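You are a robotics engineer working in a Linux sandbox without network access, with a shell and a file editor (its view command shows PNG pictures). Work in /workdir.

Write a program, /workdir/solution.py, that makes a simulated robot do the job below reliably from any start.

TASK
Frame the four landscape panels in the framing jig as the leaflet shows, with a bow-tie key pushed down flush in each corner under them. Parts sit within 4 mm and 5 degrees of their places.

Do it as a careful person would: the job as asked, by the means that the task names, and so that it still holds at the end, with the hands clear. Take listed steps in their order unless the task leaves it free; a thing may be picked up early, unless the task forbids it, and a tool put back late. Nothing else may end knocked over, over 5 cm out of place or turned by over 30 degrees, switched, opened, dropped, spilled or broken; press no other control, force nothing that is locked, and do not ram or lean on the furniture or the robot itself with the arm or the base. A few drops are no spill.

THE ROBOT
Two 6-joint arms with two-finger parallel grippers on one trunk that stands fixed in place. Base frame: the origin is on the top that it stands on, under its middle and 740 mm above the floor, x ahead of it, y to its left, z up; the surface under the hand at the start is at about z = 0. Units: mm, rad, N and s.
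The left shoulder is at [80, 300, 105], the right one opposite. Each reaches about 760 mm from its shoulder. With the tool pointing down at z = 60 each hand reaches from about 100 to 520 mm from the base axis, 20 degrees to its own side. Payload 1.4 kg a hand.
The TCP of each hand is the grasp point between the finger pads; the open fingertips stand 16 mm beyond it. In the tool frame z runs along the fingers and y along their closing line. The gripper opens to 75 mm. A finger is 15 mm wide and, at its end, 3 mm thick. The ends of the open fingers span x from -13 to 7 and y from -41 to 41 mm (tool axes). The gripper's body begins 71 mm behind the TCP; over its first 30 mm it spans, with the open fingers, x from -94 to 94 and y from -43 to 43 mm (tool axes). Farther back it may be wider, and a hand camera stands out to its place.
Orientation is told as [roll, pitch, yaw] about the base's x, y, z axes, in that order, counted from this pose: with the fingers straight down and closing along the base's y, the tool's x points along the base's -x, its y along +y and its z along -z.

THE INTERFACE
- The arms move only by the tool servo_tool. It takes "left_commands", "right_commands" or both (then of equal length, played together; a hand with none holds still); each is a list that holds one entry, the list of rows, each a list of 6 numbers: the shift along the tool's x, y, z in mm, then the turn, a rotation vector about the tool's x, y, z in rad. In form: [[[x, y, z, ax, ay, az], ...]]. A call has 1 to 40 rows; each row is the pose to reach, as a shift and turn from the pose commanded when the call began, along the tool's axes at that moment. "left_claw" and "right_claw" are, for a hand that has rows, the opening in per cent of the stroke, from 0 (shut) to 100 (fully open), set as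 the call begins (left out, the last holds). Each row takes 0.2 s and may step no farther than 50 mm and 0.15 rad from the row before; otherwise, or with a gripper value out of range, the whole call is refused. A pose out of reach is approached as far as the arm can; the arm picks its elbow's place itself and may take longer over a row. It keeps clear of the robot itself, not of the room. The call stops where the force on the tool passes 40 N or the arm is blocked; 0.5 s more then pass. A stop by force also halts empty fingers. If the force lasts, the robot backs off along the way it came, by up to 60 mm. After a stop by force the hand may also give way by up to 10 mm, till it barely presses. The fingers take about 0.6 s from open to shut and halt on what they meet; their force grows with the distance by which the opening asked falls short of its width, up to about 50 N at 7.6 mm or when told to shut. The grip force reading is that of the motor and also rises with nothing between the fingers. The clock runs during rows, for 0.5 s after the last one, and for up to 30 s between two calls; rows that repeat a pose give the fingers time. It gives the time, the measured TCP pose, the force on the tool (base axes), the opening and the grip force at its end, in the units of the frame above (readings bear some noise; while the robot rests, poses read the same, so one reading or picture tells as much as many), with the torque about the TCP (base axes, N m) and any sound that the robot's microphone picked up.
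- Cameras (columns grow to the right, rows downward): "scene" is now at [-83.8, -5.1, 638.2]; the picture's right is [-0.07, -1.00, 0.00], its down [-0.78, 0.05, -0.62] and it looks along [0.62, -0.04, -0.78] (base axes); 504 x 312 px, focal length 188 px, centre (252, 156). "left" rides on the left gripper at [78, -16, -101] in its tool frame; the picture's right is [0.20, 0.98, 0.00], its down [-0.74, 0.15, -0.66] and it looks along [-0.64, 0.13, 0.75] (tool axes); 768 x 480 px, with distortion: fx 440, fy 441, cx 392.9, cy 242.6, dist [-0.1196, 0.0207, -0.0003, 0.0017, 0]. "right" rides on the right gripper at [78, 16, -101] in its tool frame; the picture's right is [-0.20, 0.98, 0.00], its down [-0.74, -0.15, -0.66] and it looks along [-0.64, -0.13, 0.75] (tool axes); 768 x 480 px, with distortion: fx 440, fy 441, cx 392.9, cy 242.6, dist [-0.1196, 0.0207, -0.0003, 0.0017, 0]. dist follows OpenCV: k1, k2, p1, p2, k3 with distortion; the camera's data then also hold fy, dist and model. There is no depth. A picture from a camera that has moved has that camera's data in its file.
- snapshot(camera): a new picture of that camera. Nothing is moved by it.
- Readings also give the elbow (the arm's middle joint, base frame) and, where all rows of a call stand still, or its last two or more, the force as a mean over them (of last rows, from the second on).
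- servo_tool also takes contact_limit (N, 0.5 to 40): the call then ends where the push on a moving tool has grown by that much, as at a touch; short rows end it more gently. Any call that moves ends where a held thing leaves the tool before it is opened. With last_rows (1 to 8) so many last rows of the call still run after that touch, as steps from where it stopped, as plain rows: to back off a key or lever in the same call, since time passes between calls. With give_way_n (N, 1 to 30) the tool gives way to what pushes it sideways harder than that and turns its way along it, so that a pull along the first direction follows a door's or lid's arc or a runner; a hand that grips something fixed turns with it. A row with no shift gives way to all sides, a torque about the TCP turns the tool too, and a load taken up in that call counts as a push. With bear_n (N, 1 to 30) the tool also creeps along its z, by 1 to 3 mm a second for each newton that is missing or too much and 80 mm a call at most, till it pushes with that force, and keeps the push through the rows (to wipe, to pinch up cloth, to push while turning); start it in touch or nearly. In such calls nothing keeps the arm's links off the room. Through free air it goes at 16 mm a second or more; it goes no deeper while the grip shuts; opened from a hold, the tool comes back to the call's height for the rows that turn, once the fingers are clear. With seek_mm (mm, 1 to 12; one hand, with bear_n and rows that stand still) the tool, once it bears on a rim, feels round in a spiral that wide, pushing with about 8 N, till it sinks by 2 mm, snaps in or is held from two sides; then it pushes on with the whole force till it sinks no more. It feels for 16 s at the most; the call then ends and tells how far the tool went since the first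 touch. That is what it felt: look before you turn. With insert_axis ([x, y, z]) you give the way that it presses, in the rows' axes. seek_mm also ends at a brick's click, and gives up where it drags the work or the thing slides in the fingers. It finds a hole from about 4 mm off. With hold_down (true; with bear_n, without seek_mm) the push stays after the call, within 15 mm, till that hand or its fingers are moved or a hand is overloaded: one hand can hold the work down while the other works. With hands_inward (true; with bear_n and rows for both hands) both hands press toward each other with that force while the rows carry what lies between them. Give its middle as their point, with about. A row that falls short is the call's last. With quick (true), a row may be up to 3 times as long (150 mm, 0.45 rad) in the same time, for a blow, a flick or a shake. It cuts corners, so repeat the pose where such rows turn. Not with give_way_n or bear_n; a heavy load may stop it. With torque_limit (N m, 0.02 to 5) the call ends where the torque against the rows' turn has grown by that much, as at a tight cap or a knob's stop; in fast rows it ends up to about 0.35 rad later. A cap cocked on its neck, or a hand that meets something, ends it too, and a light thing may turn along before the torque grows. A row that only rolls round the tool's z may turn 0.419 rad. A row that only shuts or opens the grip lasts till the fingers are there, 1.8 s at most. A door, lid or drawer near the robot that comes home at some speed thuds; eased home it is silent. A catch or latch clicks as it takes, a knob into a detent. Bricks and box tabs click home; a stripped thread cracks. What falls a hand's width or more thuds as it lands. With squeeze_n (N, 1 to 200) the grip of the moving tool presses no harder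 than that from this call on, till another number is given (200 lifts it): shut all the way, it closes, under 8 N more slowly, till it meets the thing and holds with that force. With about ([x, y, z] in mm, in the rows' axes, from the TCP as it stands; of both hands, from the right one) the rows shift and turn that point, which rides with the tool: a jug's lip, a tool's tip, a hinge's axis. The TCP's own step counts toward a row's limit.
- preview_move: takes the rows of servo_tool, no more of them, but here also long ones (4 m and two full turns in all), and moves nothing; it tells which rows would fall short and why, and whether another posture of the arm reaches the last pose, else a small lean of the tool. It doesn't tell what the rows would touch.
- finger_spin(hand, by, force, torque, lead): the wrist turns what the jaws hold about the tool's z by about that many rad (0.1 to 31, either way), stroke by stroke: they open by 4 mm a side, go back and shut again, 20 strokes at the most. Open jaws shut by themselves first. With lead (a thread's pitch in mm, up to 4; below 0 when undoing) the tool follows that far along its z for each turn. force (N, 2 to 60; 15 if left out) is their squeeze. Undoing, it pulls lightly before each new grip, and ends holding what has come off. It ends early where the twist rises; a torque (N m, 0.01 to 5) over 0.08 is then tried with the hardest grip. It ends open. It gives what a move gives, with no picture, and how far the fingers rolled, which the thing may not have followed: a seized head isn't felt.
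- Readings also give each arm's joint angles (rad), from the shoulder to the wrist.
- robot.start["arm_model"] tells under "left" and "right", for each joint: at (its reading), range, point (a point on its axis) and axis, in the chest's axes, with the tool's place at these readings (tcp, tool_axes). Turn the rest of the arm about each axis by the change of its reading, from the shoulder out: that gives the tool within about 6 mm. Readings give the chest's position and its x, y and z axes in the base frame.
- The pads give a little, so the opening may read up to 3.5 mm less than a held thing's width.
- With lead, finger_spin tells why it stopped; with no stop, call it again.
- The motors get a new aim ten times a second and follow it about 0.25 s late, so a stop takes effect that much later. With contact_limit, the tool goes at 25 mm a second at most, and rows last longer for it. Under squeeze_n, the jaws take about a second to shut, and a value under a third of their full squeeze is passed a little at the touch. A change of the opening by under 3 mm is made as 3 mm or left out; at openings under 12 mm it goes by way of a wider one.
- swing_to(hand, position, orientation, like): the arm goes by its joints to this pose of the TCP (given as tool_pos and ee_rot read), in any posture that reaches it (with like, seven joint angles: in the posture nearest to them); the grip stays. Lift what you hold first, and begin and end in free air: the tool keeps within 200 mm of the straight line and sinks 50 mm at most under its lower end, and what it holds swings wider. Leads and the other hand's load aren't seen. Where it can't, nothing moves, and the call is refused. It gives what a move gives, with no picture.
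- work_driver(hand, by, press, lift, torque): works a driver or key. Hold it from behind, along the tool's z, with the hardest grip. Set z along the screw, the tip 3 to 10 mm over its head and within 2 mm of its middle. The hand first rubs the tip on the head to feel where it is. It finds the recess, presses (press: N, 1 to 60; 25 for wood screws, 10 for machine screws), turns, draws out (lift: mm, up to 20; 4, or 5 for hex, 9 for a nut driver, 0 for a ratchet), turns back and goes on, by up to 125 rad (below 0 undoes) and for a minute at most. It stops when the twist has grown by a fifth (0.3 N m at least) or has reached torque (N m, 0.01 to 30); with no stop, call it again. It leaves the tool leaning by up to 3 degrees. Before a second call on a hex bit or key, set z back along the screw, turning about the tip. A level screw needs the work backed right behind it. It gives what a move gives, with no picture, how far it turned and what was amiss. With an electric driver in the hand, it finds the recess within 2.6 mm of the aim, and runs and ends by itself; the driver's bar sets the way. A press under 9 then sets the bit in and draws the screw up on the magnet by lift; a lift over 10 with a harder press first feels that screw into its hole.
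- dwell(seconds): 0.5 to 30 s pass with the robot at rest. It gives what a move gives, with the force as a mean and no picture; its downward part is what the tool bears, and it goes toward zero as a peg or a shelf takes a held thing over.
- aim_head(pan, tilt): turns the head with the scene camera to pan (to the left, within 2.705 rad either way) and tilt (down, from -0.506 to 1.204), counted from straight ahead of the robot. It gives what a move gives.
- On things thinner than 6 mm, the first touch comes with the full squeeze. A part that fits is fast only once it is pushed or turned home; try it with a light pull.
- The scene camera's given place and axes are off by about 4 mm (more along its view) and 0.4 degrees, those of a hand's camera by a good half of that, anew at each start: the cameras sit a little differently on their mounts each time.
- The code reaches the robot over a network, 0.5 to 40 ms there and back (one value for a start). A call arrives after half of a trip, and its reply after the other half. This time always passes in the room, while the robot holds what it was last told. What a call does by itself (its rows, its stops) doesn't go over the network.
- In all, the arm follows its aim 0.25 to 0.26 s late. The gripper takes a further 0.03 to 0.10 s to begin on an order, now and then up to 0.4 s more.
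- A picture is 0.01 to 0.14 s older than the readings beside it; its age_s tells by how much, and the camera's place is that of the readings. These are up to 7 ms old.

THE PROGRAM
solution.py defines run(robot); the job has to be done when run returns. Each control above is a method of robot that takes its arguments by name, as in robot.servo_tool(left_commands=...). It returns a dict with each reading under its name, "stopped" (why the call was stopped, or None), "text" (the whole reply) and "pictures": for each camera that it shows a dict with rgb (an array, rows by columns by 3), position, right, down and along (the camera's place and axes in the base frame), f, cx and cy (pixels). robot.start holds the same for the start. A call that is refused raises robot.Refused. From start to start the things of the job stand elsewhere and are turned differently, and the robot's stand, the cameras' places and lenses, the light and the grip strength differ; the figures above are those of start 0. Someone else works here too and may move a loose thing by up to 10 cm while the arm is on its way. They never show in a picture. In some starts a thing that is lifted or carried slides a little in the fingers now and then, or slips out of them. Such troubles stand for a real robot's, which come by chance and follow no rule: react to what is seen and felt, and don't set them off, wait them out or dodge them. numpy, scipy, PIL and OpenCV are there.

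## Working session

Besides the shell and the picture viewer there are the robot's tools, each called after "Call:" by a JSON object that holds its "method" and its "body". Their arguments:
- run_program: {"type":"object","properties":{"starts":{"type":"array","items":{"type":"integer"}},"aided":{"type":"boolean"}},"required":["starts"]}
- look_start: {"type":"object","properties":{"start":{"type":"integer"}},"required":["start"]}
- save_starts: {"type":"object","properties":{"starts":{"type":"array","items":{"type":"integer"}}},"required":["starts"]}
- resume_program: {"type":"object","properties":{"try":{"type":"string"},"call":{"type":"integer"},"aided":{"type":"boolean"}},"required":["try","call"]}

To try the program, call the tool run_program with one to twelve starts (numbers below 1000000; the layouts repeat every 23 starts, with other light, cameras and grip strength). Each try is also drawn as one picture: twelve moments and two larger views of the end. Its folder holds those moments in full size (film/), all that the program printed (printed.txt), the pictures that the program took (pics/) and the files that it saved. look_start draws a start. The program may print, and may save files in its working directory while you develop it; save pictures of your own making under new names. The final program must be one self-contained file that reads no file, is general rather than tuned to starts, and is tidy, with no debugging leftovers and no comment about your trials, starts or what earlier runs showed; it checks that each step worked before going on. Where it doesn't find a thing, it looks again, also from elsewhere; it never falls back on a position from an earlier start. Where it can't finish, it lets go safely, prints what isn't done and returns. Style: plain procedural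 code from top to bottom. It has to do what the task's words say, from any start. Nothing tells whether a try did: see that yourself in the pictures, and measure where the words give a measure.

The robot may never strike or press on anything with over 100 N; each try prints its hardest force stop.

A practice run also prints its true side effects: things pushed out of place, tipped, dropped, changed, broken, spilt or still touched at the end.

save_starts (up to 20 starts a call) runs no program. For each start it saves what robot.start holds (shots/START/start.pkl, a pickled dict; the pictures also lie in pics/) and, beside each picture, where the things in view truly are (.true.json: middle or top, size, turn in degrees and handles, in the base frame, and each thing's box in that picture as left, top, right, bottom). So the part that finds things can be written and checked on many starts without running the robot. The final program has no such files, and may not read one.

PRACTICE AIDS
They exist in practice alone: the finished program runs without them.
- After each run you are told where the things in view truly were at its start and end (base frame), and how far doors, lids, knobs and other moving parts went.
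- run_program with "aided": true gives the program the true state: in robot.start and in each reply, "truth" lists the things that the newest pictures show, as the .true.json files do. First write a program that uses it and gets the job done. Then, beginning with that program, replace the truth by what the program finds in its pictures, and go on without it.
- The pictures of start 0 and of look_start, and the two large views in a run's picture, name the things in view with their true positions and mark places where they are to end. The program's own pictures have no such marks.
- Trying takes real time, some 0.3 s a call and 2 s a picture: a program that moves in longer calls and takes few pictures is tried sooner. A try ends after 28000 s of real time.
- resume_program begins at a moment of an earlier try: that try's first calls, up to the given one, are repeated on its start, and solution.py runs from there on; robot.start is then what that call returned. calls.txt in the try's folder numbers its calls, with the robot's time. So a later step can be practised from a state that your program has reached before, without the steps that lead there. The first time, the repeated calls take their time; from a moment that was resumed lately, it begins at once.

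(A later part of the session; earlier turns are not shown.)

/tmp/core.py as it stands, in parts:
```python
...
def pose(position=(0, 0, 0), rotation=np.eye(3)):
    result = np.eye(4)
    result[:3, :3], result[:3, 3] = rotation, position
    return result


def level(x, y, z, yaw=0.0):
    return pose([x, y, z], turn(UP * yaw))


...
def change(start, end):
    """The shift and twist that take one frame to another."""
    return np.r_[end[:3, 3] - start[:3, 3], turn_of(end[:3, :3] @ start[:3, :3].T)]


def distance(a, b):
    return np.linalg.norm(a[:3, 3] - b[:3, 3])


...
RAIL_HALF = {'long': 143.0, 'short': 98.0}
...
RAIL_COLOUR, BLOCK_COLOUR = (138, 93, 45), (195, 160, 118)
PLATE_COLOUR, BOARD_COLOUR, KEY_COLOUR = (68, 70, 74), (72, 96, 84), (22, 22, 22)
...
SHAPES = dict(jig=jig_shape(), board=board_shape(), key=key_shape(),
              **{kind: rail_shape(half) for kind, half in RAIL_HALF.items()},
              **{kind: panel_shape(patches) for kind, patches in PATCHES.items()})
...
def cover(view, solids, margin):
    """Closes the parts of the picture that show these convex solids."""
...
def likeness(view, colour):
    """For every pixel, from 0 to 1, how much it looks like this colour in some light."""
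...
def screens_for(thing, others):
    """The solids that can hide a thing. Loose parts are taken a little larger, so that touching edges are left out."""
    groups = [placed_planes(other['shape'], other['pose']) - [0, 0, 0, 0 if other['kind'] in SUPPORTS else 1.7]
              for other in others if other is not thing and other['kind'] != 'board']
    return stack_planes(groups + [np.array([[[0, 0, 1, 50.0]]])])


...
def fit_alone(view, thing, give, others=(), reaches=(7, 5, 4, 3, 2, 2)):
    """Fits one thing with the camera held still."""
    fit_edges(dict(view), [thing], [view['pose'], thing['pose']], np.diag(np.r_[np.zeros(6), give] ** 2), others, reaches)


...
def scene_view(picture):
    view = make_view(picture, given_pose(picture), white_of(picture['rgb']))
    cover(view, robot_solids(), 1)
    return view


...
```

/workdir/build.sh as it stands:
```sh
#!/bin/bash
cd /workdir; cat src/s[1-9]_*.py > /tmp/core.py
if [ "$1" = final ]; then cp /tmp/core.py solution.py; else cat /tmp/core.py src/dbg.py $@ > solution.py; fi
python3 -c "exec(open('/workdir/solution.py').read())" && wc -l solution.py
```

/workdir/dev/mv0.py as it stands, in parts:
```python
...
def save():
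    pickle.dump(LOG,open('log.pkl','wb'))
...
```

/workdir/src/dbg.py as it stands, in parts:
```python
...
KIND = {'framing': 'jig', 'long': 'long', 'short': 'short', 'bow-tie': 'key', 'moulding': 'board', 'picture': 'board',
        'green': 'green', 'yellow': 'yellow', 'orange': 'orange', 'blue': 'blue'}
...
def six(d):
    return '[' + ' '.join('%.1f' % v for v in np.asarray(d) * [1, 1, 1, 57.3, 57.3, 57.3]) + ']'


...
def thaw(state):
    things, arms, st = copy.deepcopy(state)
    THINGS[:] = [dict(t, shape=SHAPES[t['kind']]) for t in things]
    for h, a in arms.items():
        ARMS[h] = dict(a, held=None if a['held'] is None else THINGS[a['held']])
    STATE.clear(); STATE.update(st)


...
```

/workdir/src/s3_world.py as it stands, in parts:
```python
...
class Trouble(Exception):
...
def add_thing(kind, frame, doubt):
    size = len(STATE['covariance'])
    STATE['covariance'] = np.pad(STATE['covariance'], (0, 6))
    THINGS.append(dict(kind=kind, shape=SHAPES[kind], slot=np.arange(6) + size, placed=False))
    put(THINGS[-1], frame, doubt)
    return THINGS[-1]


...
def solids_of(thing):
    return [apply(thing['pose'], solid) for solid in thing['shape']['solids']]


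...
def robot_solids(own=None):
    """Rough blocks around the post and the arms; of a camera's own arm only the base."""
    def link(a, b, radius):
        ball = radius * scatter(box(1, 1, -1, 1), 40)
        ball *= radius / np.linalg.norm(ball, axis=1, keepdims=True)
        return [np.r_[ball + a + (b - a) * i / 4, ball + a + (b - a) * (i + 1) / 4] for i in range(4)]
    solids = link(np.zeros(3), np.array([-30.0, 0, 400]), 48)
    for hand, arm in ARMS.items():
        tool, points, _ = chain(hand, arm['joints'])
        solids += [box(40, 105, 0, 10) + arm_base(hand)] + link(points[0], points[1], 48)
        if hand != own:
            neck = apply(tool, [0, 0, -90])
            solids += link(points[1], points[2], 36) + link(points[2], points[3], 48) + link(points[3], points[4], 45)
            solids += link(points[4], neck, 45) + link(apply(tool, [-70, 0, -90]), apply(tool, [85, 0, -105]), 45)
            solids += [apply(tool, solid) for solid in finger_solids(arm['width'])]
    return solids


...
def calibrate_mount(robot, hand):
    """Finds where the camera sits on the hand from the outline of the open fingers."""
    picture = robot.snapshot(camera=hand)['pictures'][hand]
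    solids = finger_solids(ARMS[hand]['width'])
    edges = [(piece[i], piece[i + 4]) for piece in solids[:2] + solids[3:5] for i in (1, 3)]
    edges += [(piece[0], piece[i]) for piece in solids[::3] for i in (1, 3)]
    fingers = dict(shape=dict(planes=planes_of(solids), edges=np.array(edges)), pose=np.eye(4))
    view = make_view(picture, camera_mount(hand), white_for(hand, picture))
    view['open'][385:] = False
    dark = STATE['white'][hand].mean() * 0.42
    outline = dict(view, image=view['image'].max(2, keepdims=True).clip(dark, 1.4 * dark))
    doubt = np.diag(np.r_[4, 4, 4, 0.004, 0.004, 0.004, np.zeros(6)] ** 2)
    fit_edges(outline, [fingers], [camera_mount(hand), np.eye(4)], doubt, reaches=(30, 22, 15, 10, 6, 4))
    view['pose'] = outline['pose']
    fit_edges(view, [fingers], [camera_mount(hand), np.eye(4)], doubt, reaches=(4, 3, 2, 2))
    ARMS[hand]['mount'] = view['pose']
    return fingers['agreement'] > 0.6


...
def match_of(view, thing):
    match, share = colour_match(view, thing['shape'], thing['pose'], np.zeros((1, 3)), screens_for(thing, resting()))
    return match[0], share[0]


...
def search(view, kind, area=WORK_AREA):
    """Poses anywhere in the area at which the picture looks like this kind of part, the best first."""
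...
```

Call:
{"method": "run_program", "body": {"starts": [1,5], "aided": true}}

```text
start 1: the program ran to its end; ended at 59 s after 32 calls; force stops 0; side effects: none; picture: runs/010_start1/film.png
truly, at the start (base frame, mm): framing jig middle [315.0, -150.0, 13.0], turned -90.0 degrees; long frame rail middle [322.0, 90.0, 27.0], turned 4.0 degrees; short frame rail middle [425.0, 276.0, 27.0], turned 94.0 degrees; bow-tie key middle [194.0, 175.0, 16.0], turned -96.0 degrees; bow-tie key middle [200.0, 304.0, 16.0], turned 65.0 degrees; long frame rail middle [317.0, -368.0, 27.0], turned 180.0 degrees; short frame rail middle [452.0, -562.0, 27.0], turned 86.0 degrees; bow-tie key middle [199.0, -488.0, 16.0], turned -25.0 degrees; bow-tie key middle [146.0, -533.0, 7.0], turned -74.0 degrees; green landscape panel middle [352.0, -513.0, 21.0], turned 177.0 degrees; yellow landscape panel middle [256.0, 272.0, 21.0], turned -178.0 degrees; orange landscape panel middle [269.0, -512.0, 21.0], turned -179.0 degrees; blue landscape panel middle [347.0, 236.0, 21.0], turned 7.0 degrees; moulding board middle [314.0, 204.0, 5.0], turned -86.0 degrees; framing leaflet middle [621.0, -277.0, 133.0], turned -90.0 degrees; picture board middle [317.0, -482.0, 5.0], turned -90.0 degrees
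truly, at the end (base frame, mm): framing jig middle [315.0, -150.0, 13.0], turned -90.0 degrees; long frame rail middle [322.0, 90.0, 27.0], turned 4.0 degrees; short frame rail middle [425.0, 276.0, 27.0], turned 94.0 degrees; bow-tie key middle [194.0, 175.0, 16.0], turned -96.0 degrees; bow-tie key middle [200.0, 304.0, 16.0], turned 65.0 degrees; long frame rail middle [243.0, -168.0, 38.0], turned -89.0 degrees; short frame rail middle [452.0, -562.0, 27.0], turned 86.0 degrees; bow-tie key middle [199.0, -488.0, 16.0], turned -25.0 degrees; bow-tie key middle [146.0, -533.0, 7.0], turned -74.0 degrees; green landscape panel middle [352.0, -513.0, 21.0], turned 177.0 degrees; yellow landscape panel middle [256.0, 272.0, 21.0], turned -178.0 degrees; orange landscape panel middle [269.0, -512.0, 21.0], turned -179.0 degrees; blue landscape panel middle [347.0, 236.0, 21.0], turned 7.0 degrees; moulding board middle [314.0, 204.0, 5.0], turned -86.0 degrees; picture board middle [317.0, -482.0, 5.0], turned -90.0 degrees
  58.6 Traceback (most recent call last):
  File "solution.py", line 1450, in run
    (globals().get('experiment') or real_run)(spy)
    ~~~~~~~~~~~~~~~~~~~~~~~~~~~~~~~~~~~~~~~~~^^^^^
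  File "solution.py", line 1317, in run
    bring(robot, kind, rail_places(kind))
    ~~~~~^^^^^^^^^^^^^^^^^^^^^^^^^^^^^^^^
  File "solution.py", line 1300, in bring
    if approach(robot, plan):
       ~~~~~~~~^^^^^^^^^^^^^
  File "solution.py", line 1196, in approach
    raise Trouble('the %s part is not where it was' % part['kind'])
<run_path>.Trouble: the long part is not where it was

sim 59 s, real 72 s, calls 32

start 5: the program ran to its end; ended at 65 s after 35 calls; force stops 0; side effects: none; picture: runs/010_start5/film.png
truly, at the start (base frame, mm): framing jig middle [315.0, -150.0, 13.0], turned -90.0 degrees; long frame rail middle [297.0, 88.0, 27.0], turned -1.0 degrees; short frame rail middle [417.0, 240.0, 27.0], turned 89.0 degrees; bow-tie key middle [191.0, 159.0, 16.0], turned 33.0 degrees; bow-tie key middle [217.0, 333.0, 16.0], turned 168.0 degrees; long frame rail middle [303.0, -386.0, 27.0], turned 176.0 degrees; short frame rail middle [410.0, -547.0, 27.0], turned 86.0 degrees; bow-tie key middle [153.0, -468.0, 16.0], turned -3.0 degrees; bow-tie key middle [151.0, -549.0, 16.0], turned 19.0 degrees; green landscape panel middle [328.0, -532.0, 21.0], turned 173.0 degrees; yellow landscape panel middle [251.0, 233.0, 21.0], turned -2.0 degrees; orange landscape panel middle [214.0, -608.0, 21.0], turned -9.0 degrees; blue landscape panel middle [333.0, 265.0, 21.0], turned -7.0 degrees; moulding board middle [299.0, 202.0, 5.0], turned -91.0 degrees; framing leaflet middle [629.0, -293.0, 133.0], turned -88.0 degrees; picture board middle [295.0, -500.0, 5.0], turned -94.0 degrees
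truly, at the end (base frame, mm): framing jig middle [315.0, -150.0, 13.0], turned -90.0 degrees; long frame rail middle [297.0, 88.0, 27.0], turned -1.0 degrees; short frame rail middle [417.0, 240.0, 27.0], turned 89.0 degrees; bow-tie key middle [191.0, 159.0, 16.0], turned 33.0 degrees; bow-tie key middle [217.0, 333.0, 16.0], turned 168.0 degrees; long frame rail middle [236.0, -153.0, 38.0], turned -87.0 degrees; short frame rail middle [410.0, -548.0, 27.0], turned 86.0 degrees; bow-tie key middle [151.0, -549.0, 16.0], turned 19.0 degrees; green landscape panel middle [328.0, -532.0, 21.0], turned 173.0 degrees; yellow landscape panel middle [251.0, 233.0, 21.0], turned -2.0 degrees; orange landscape panel middle [214.0, -608.0, 21.0], turned -9.0 degrees; blue landscape panel middle [344.0, 217.0, 21.0], turned -6.0 degrees; moulding board middle [299.0, 202.0, 5.0], turned -91.0 degrees; picture board middle [295.0, -500.0, 5.0], turned -94.0 degrees
  65.4 Traceback (most recent call last):
  File "solution.py", line 1450, in run
    (globals().get('experiment') or real_run)(spy)
    ~~~~~~~~~~~~~~~~~~~~~~~~~~~~~~~~~~~~~~~~~^^^^^
  File "solution.py", line 1317, in run
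    bring(robot, kind, rail_places(kind))
    ~~~~~^^^^^^^^^^^^^^^^^^^^^^^^^^^^^^^^
  File "solution.py", line 1301, in bring
    pick(robot, plan)
    ~~~~^^^^^^^^^^^^^
  File "solution.py", line 1395, in outer
    r = inner(*a, **k)
  File "solution.py", line 1208, in pick
    raise Trouble('the %s part cannot be seen from close by' % part['kind'])
<run_path>.Trouble: the long part cannot be seen from close by

sim 65 s, real 84 s, calls 35
```

```bash
cd /workdir; wc -l src/*; cut -c1-230 runs/010_start1/dbg.txt | head -22; cut -c1-230 runs/010_start5/dbg.txt | head -24; cat > dev/mj.py <<'E'
import sys,glob
from PIL import Image,ImageDraw
run,cols,scale=sys.argv[1],int(sys.argv[2]),float(sys.argv[3]);d=glob.glob(f'/workdir/runs/{run}*')[0]
fs=sorted(glob.glob(d+'/dbg_*.jpg'));num=lambda f:int(f.split('_')[-1][:-4])
sel=[];crop=None
for a in sys.argv[4:]:
    if a.startswith('c'): crop=tuple(map(int,a[1:].split(',')))
    elif '-' in a: lo,hi=map(int,a.split('-'));sel+=[f for f in fs if lo<=num(f)<=hi]
    else: sel+=[f for f in fs if num(f)==int(a)]
fs=sel or fs
w,h=(768,480) if crop is None else (crop[2]-crop[0],crop[3]-crop[1]);w,h=int(w*scale),int(h*scale)
W=Image.new('RGB',(w*cols,h*((len(fs)+cols-1)//cols)))
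for i,f in enumerate(fs):
    im=Image.open(f);im=(im.crop(crop) if crop else im).resize((w,h),Image.LANCZOS);ImageDraw.Draw(im).text((4,h-14),str(num(f)),fill=(0,255,0));W.paste(im,((i%cols)*w,(i//cols)*h))
W.save('/workdir/pics/m1.png')
E
python3 dev/mj.py 010_start1 4 .5
```

```text
  139 src/dbg.py
  305 src/s1_geom.py
  215 src/s2_vis.py
  286 src/s3_world.py
  193 src/s4_move.py
  134 src/s5_plan.py
  186 src/s6_task.py
 1458 total
   4.4 mount left False [0.0 0.0 0.0 0.0 0.0 0.0]
   8.8 mount right False [0.0 0.0 0.0 0.0 0.0 0.0]
   9.9 survey 6 ji(319,-156,89) bo(282,-572,-3) bo(310,269,4) ye(264,262,-177) bl(356,231,5) gr(355,-522,177) or(272,-520,-179) lo(330,-385,-179) lo(315,83,-176) sh(460,-577,84) sh(432,271,93) ke(129,326,58) ke(49,-665,99) ke(208,
   9.9 PLAN long [ 330. -385.] right final [ 244. -155.] pitch 9 cost 0.1 open 27.8
  21.2 look 8 r loc[0.0 -0.2 -0.2 0.0 -0.0 -0.0] ji0.70 gr0.95 or0.59 lo0.93 sh0.51
  24.4 look 10 r loc[0.2 -0.0 0.1 0.1 0.3 0.1] ji0.58 gr0.94 or0.51 lo0.85 sh0.46
  26.2 look 12 r loc[0.4 -0.2 0.2 0.2 0.2 0.1] ji0.50 gr0.94 lo0.89 sh0.45
  28.0 picked w 9.5 grip err [-1.0 0.0 -0.8 -0.0 -0.2 0.0]
  29.5 look 15 r loc[-0.7 0.3 -1.1 -0.0 0.5 -0.0] ji0.60 gr0.90 or0.68 sh0.51 | held 0.00
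  33.1 look 17 r loc[0.0 0.0 0.0 0.0 0.0 0.0]  | held 0.00 off[-4.4 -1.9 52.3 -0.7 0.2 -0.8]
  41.2 look 21 r loc[0.0 0.0 0.0 0.0 0.0 0.0]  | held 0.00 off[0.1 1.4 22.1 0.0 -0.1 0.0]
  42.7 look 23 r loc[0.0 0.0 0.0 0.0 0.0 0.0]  | held 0.00 off[-1.1 2.5 6.1 0.3 0.3 -0.1]
  44.5 look 25 r loc[0.0 0.0 0.0 0.0 0.0 0.0]  | held 0.00 off[0.2 -1.7 6.2 1.0 0.3 0.1]
  46.3 look 27 r loc[0.1 0.2 0.7 0.1 -0.2 0.0] lo0.91 | off[0.5 -1.2 5.7 -1.5 -0.2 -0.1]
  47.6 look 29 r loc[-0.5 -0.0 0.0 -0.0 0.0 0.0] lo0.90 lo0.43 | off[1.5 -1.8 5.4 -1.6 -0.5 -0.2]
  47.6 PLAN long [313.  89.] left final [ 393. -159.] pitch 34 cost 3.4 open 27.8
  58.6 look 32 l loc[0.2 -0.4 -0.1 0.0 -0.0 -0.0] ji0.53 bl0.83 sh0.87
  58.6 Traceback (most recent call last):
  File "solution.py", line 1450, in run
    (globals().get('experiment') or real_run)(spy)
    ~~~~~~~~~~~~~~~~~~~~~~~~~~~~~~~~~~~~~~~~~^^^^^
  File "solution.py", line 1317, in run
   4.4 mount left False [0.0 0.0 0.0 0.0 0.0 0.0]
   8.8 mount right False [0.0 0.0 0.0 0.0 0.0 0.0]
  10.0 survey 6 ji(313,-147,91) bo(248,-581,-2) bo(236,269,91) ye(249,242,-1) bl(333,271,-6) gr(331,-533,174) lo(314,-393,178) lo(276,92,-180) sh(421,247,91) sh(410,-538,80) ke(21,-715,84) ke(211,339,-2) ke(296,-633,122) ke(20,-68
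  10.0 PLAN long [ 314. -393.] right final [ 238. -148.] pitch 9 cost 0.1 open 27.8
  21.3 look 8 r loc[0.2 -0.3 0.0 -0.0 0.0 -0.0] ji0.47 gr0.48 lo0.83 sh0.52
  27.2 look 11 r loc[0.4 0.9 -0.1 -0.2 -0.1 0.1] ji0.56 gr0.47 lo0.44 sh0.44
  28.9 look 13 r loc[0.1 1.2 0.3 -0.4 -0.2 0.0] ji0.44 lo0.44 sh0.50
  30.9 picked w 9.7 grip err [0.4 0.0 1.8 0.0 0.3 -0.0]
  32.6 look 16 r loc[-0.1 -0.7 0.5 -0.2 -0.1 0.1] ji0.61 | held 0.00
  36.1 look 18 r loc[0.0 0.0 0.0 0.0 0.0 0.0]  | held 0.00 off[-8.7 -4.9 52.2 -0.6 0.2 -0.4]
  44.3 look 22 r loc[0.0 0.0 0.0 0.0 0.0 0.0]  | held 0.00 off[-0.8 1.8 21.8 -0.1 0.1 0.1]
  45.7 look 24 r loc[0.0 0.0 0.0 0.0 0.0 0.0]  | held 0.00 off[-1.0 3.0 4.8 0.2 0.0 0.1]
  47.5 look 26 r loc[0.0 0.0 0.0 0.0 0.0 0.0]  | held 0.00 off[-3.4 1.9 4.2 1.5 0.4 0.9]
  49.1 look 28 r loc[0.0 0.0 0.0 0.0 0.0 0.0]  | off[-3.4 1.9 4.2 1.5 0.4 0.9]
  50.6 look 30 r loc[0.5 -0.0 -0.6 -0.1 -0.2 -0.0] lo0.56 | off[-2.8 0.1 4.7 -1.1 1.9 1.9]
  50.6 PLAN long [276.  92.] left final [ 391. -153.] pitch 34 cost 2.9 open 27.8
  61.9 look 33 l loc[0.1 0.2 -0.1 -0.0 0.1 0.0] ji0.71 ye0.93 lo0.65 sh0.67
  65.4 look 35 l loc[0.1 -0.4 -0.1 -0.0 0.0 0.0] ji0.73 ye0.93 sh0.64
  65.4 Traceback (most recent call last):
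  File "solution.py", line 1450, in run
    (globals().get('experiment') or real_run)(spy)
    ~~~~~~~~~~~~~~~~~~~~~~~~~~~~~~~~~~~~~~~~~^^^^^
  File "solution.py", line 1317, in run
    bring(robot, kind, rail_places(kind))
```

View /workdir/pics/m1.png

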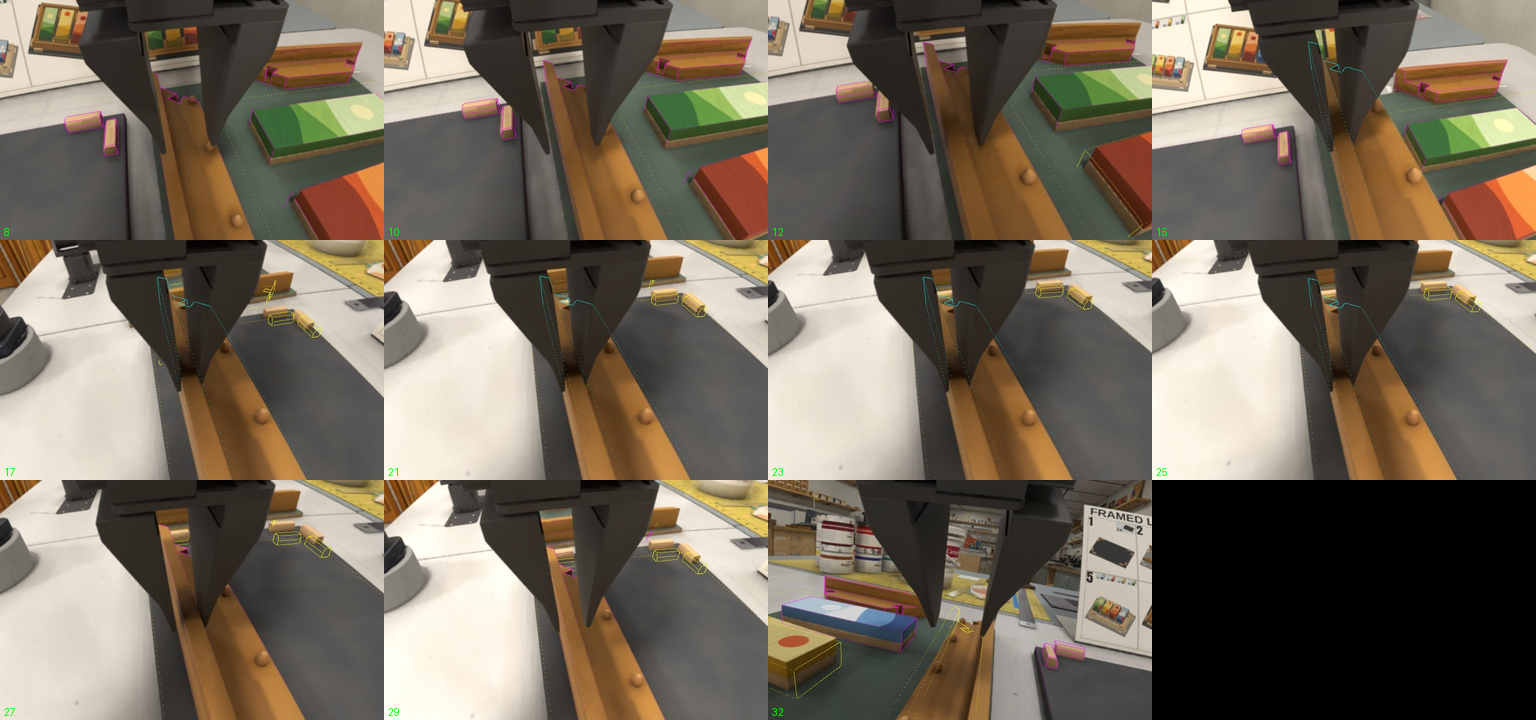

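```bash
cd /workdir; sed -i 's/np.array(\[\[\[0, 0, 1, 50.0\]\]\])/np.array([[[0, 0, 0, 1.0]]])/' src/s2_vis.py; cat > dev/d2.py <<'E'
import json,sys,glob,os
exec(open('/tmp/core.py').read());exec(open('/workdir/src/dbg.py').read())
def true_things(tr):
    out=[]
    for t in tr:
        k=KIND.get(t['name'].split()[0])
        if k and 'leaflet' not in t['name'] and ('board' in t['name'] or k!='board'):
            T=level(*t['centre'],np.radians(t['yaw']))@pose([0,0,-t['size'][2]/2]);out.append(dict(kind=k,shape=SHAPES[k],pose=T,tilt=t.get('tilt',0)))
    return out
def sheet(ims,out='/workdir/pics/m1.png',cols=3,scale=1.):
    h,w=ims[0].shape[:2];w=int(w*scale);h=int(h*scale)
    W=Image.new('RGB',(w*cols,h*((len(ims)+cols-1)//cols)))
    for i,im in enumerate(ims): W.paste(Image.fromarray(np.ascontiguousarray(im)).resize((w,h),Image.LANCZOS),((i%cols)*w,(i//cols)*h))
    W.save(out)
def rundir(run): return glob.glob(f'/workdir/runs/{run}*')[0]
def load(run):
    d=rundir(run);L=pickle.load(open(d+'/log.pkl','rb'));fs=sorted(f for f in glob.glob(d+'/pics/*.png') if not os.path.basename(f).startswith('000_'))
    fs.sort(key=lambda f:int(os.path.basename(f).split('_')[0]))
    fs=fs[len(fs)-len(L['log']):]
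    for e,f in zip(L['log'],fs): e['file']=f
    return {e['n']:e for e in L['log']}
def pic_of(e): return dict(e['pic'],rgb=np.array(Image.open(e['file']).convert('RGB')))
class Fake:
    def __init__(s,e): s.e=e
    def snapshot(s,camera): return dict(pictures={camera:pic_of(s.e)})
E
./build.sh; cat > dev/t10.py <<'E'
exec(open('/workdir/dev/d2.py').read())
ims=[]
for run in('010_start1','010_start5'):
    e=load(run)[6];thaw(e['state']);v=scene_view(pic_of(e));im=v['image'].astype(np.uint8).copy();im[~v['open']]//=2;ims.append(im)
    g=lambda *c:(np.stack([likeness(v,k).reshape(312,504) for k in c],-1)*255).astype(np.uint8)
    ims+=[g(RAIL_COLOUR,BOARD_COLOUR,KEY_COLOUR),g(BLOCK_COLOUR,PLATE_COLOUR,PLATE_COLOUR)]
sheet([ims[0],ims[3],ims[1],ims[4],ims[2],ims[5]],cols=2,scale=1.5)
E
python3 dev/t10.py
```

```text
1458 solution.py
```

View /workdir/pics/m1.png

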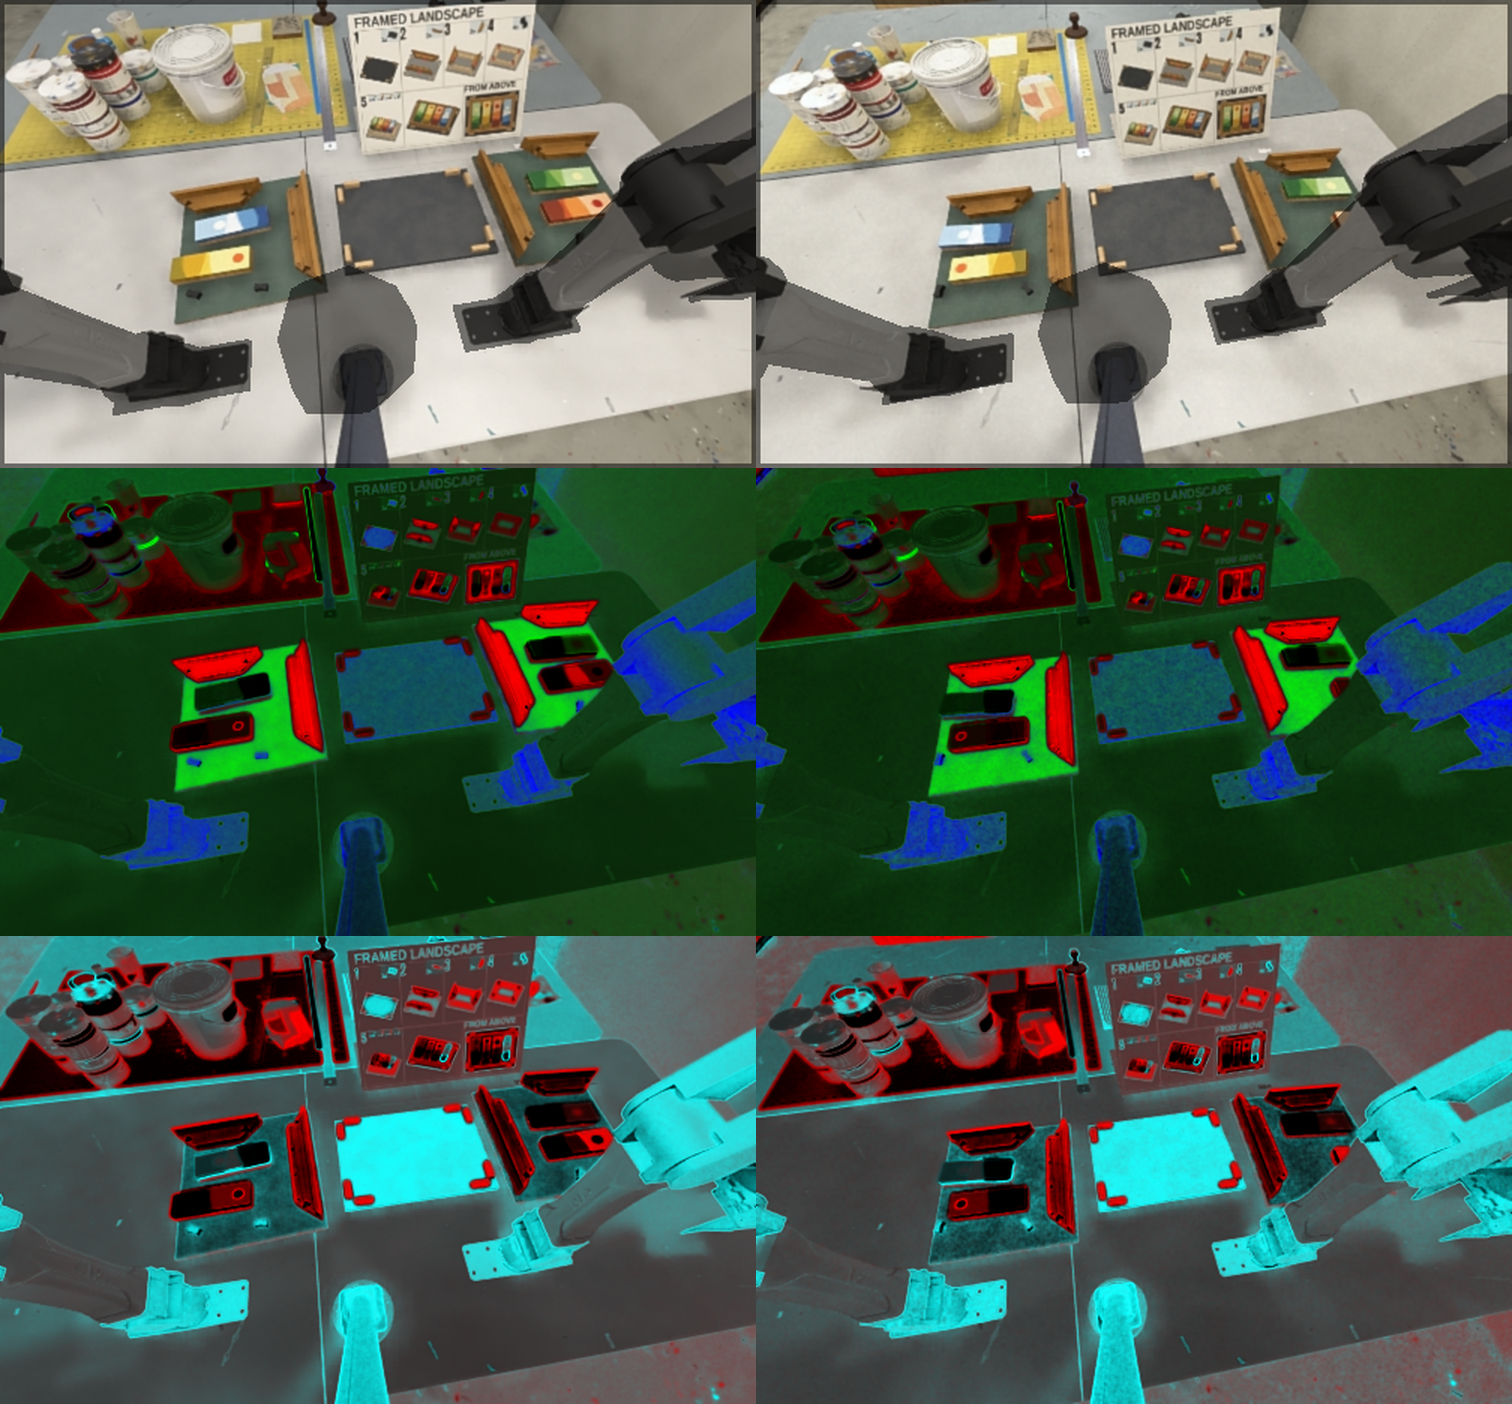

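```bash
cd /workdir; python3 - <<'E'
s=open('src/s3_world.py').read()
s=s.replace("solids = link(np.zeros(3), np.array([-30.0, 0, 400]), 48)","solids = link(np.array([0.0, 0, 10]), np.array([-40.0, 0, 60]), 58)")
open('src/s3_world.py','w').write(s)
E
./build.sh; cat > dev/t10.py <<'E'
exec(open('/workdir/dev/d2.py').read())
ims=[]
for run in('010_start1','010_start5'):
    e=load(run)[6];thaw(e['state']);v=scene_view(pic_of(e));tr=true_things(e['truth'])
    for t in tr:
        if t['kind']=='board':add_thing('board',t['pose'],np.ones(6))
    for kind in('long','short'):
        for m,T in search(v,kind):
            t=dict(kind=kind,shape=SHAPES[kind],pose=T);fit_alone(v,t,[4,4,.5,.01,.01,.04],reaches=(3,2,2,1.5))
            e2=min([t for t in tr if t['kind'] in RAIL_HALF],key=lambda t:distance(t['pose'],T))
            print(kind,e2['kind'],'%.2f'%m,six(change(e2['pose'],T)),'%.2f %.0f'%(t['agreement'],t['support']),'%.2f'%match_of(v,t)[0],six(change(e2['pose'],t['pose'])))
        for t in tr:
            if t['kind']==kind:cover(v,solids_of(t),2)
E
python3 dev/t10.py
```

```text
1458 solution.py
long long 0.73 [9.0 -12.0 0.0 0.0 0.0 0.6] 0.87 48 0.68 [8.8 -8.1 -0.0 -0.1 -0.0 -0.9]
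long long 0.64 [13.0 -3.0 -9.0 0.0 0.0 -0.4] 0.91 53 0.63 [11.5 -4.0 -9.0 0.2 -0.0 -0.5]
long long 0.61 [41.0 -1.0 0.0 -0.0 -0.0 -178.2] 0.49 33 0.60 [41.3 -0.4 -0.0 -0.0 0.0 -178.4]
long long 0.60 [40.0 -4.0 -9.0 0.0 0.0 179.6] 0.64 42 0.60 [39.6 -3.4 -9.0 0.0 0.1 -179.9]
long short 0.58 [36.0 3.0 -9.0 0.0 0.0 177.8] 0.45 27 0.57 [34.2 2.9 -9.0 0.1 0.0 178.2]
long short 0.58 [31.0 -29.0 -9.0 -0.0 -0.0 -176.0] 0.44 24 0.58 [29.9 -28.5 -9.0 0.0 0.0 -176.8]
long short 0.54 [6.0 -41.0 0.0 0.0 0.0 2.2] 0.60 40 0.54 [2.7 -41.6 -0.0 0.0 -0.0 1.9]
short short 0.75 [2.3 -12.5 0.0 0.0 0.0 1.4] 0.81 41 0.75 [2.7 -12.4 0.0 0.0 -0.0 0.6]
short short 0.75 [18.2 -0.4 -9.0 0.0 0.0 -2.1] 0.86 49 0.74 [16.1 -2.0 -9.0 -0.0 0.0 -1.3]
short short 0.66 [33.5 9.8 -9.0 -0.0 -0.0 -179.8] 0.55 23 0.65 [32.4 9.2 -9.0 -0.1 -0.0 -179.7]
short short 0.65 [40.5 -7.1 -9.0 -0.0 -0.0 -174.4] 0.50 24 0.64 [38.7 -6.6 -9.0 0.0 -0.1 -173.9]
short short 0.61 [21.9 -38.3 -9.0 0.0 0.0 26.0] 0.39 23 0.60 [21.9 -39.3 -9.0 0.0 0.0 25.6]
short short 0.56 [26.8 -32.5 -9.0 -0.0 -0.0 -160.7] 0.44 18 0.55 [25.5 -33.4 -9.0 -0.0 0.0 -161.2]
short short 0.55 [21.6 26.9 -9.0 0.0 0.0 -33.7] 0.39 22 0.55 [21.0 26.9 -9.0 0.0 -0.0 -33.9]
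long long 0.74 [5.0 -1.0 0.0 0.0 0.0 1.6] 0.88 47 0.71 [4.9 0.7 -0.0 -0.1 -0.0 0.8]
long long 0.63 [35.0 8.0 0.0 -0.0 -0.0 -177.2] 0.59 39 0.62 [34.6 8.6 -0.0 0.1 0.0 -178.1]
long long 0.62 [-1.0 5.0 0.0 0.0 0.0 -0.2] 0.68 39 0.62 [-1.1 4.5 0.0 0.1 -0.0 0.5]
long short 0.54 [14.0 21.0 0.0 -0.0 -0.0 -179.0] 0.55 32 0.53 [12.3 21.0 -0.0 0.1 0.0 -179.6]
long short 0.54 [21.0 -3.0 0.0 -0.0 -0.0 -179.0] 0.59 32 0.52 [17.4 -2.7 -0.0 0.1 -0.0 -178.8]
long short 0.54 [4.0 41.0 0.0 0.0 0.0 1.6] 0.59 39 0.53 [4.5 41.3 0.0 0.0 0.0 1.0]
long short 0.53 [5.0 -17.0 0.0 0.0 0.0 0.4] 0.58 38 0.50 [2.0 -16.8 -0.0 -0.0 -0.0 0.4]
short short 0.72 [-2.8 4.4 0.0 0.0 0.0 1.6] 0.90 51 0.71 [-2.4 4.9 0.0 0.0 0.0 0.9]
short short 0.71 [-0.2 -1.5 0.0 0.0 0.0 0.2] 0.82 40 0.70 [1.9 -0.4 0.0 -0.0 0.0 0.3]
short short 0.64 [22.0 29.7 0.0 0.0 0.0 175.7] 0.59 24 0.64 [21.7 29.8 -0.0 0.0 -0.1 175.1]
short short 0.63 [14.3 -1.5 0.0 -0.0 -0.0 -170.7] 0.44 20 0.63 [14.3 -1.5 -0.0 -0.0 0.0 -170.9]
short short 0.58 [10.9 35.6 0.0 0.0 0.0 -26.0] 0.45 25 0.58 [10.6 36.6 -0.0 0.0 -0.0 -26.0]
short short 0.55 [20.6 -12.6 0.0 -0.0 -0.0 -163.2] 0.44 18 0.53 [19.5 -12.7 -0.0 0.0 0.0 -163.4]
short short 0.53 [9.1 9.6 0.0 0.0 0.0 155.5] 0.41 19 0.52 [8.3 10.0 -0.0 -0.0 0.0 155.2]
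```

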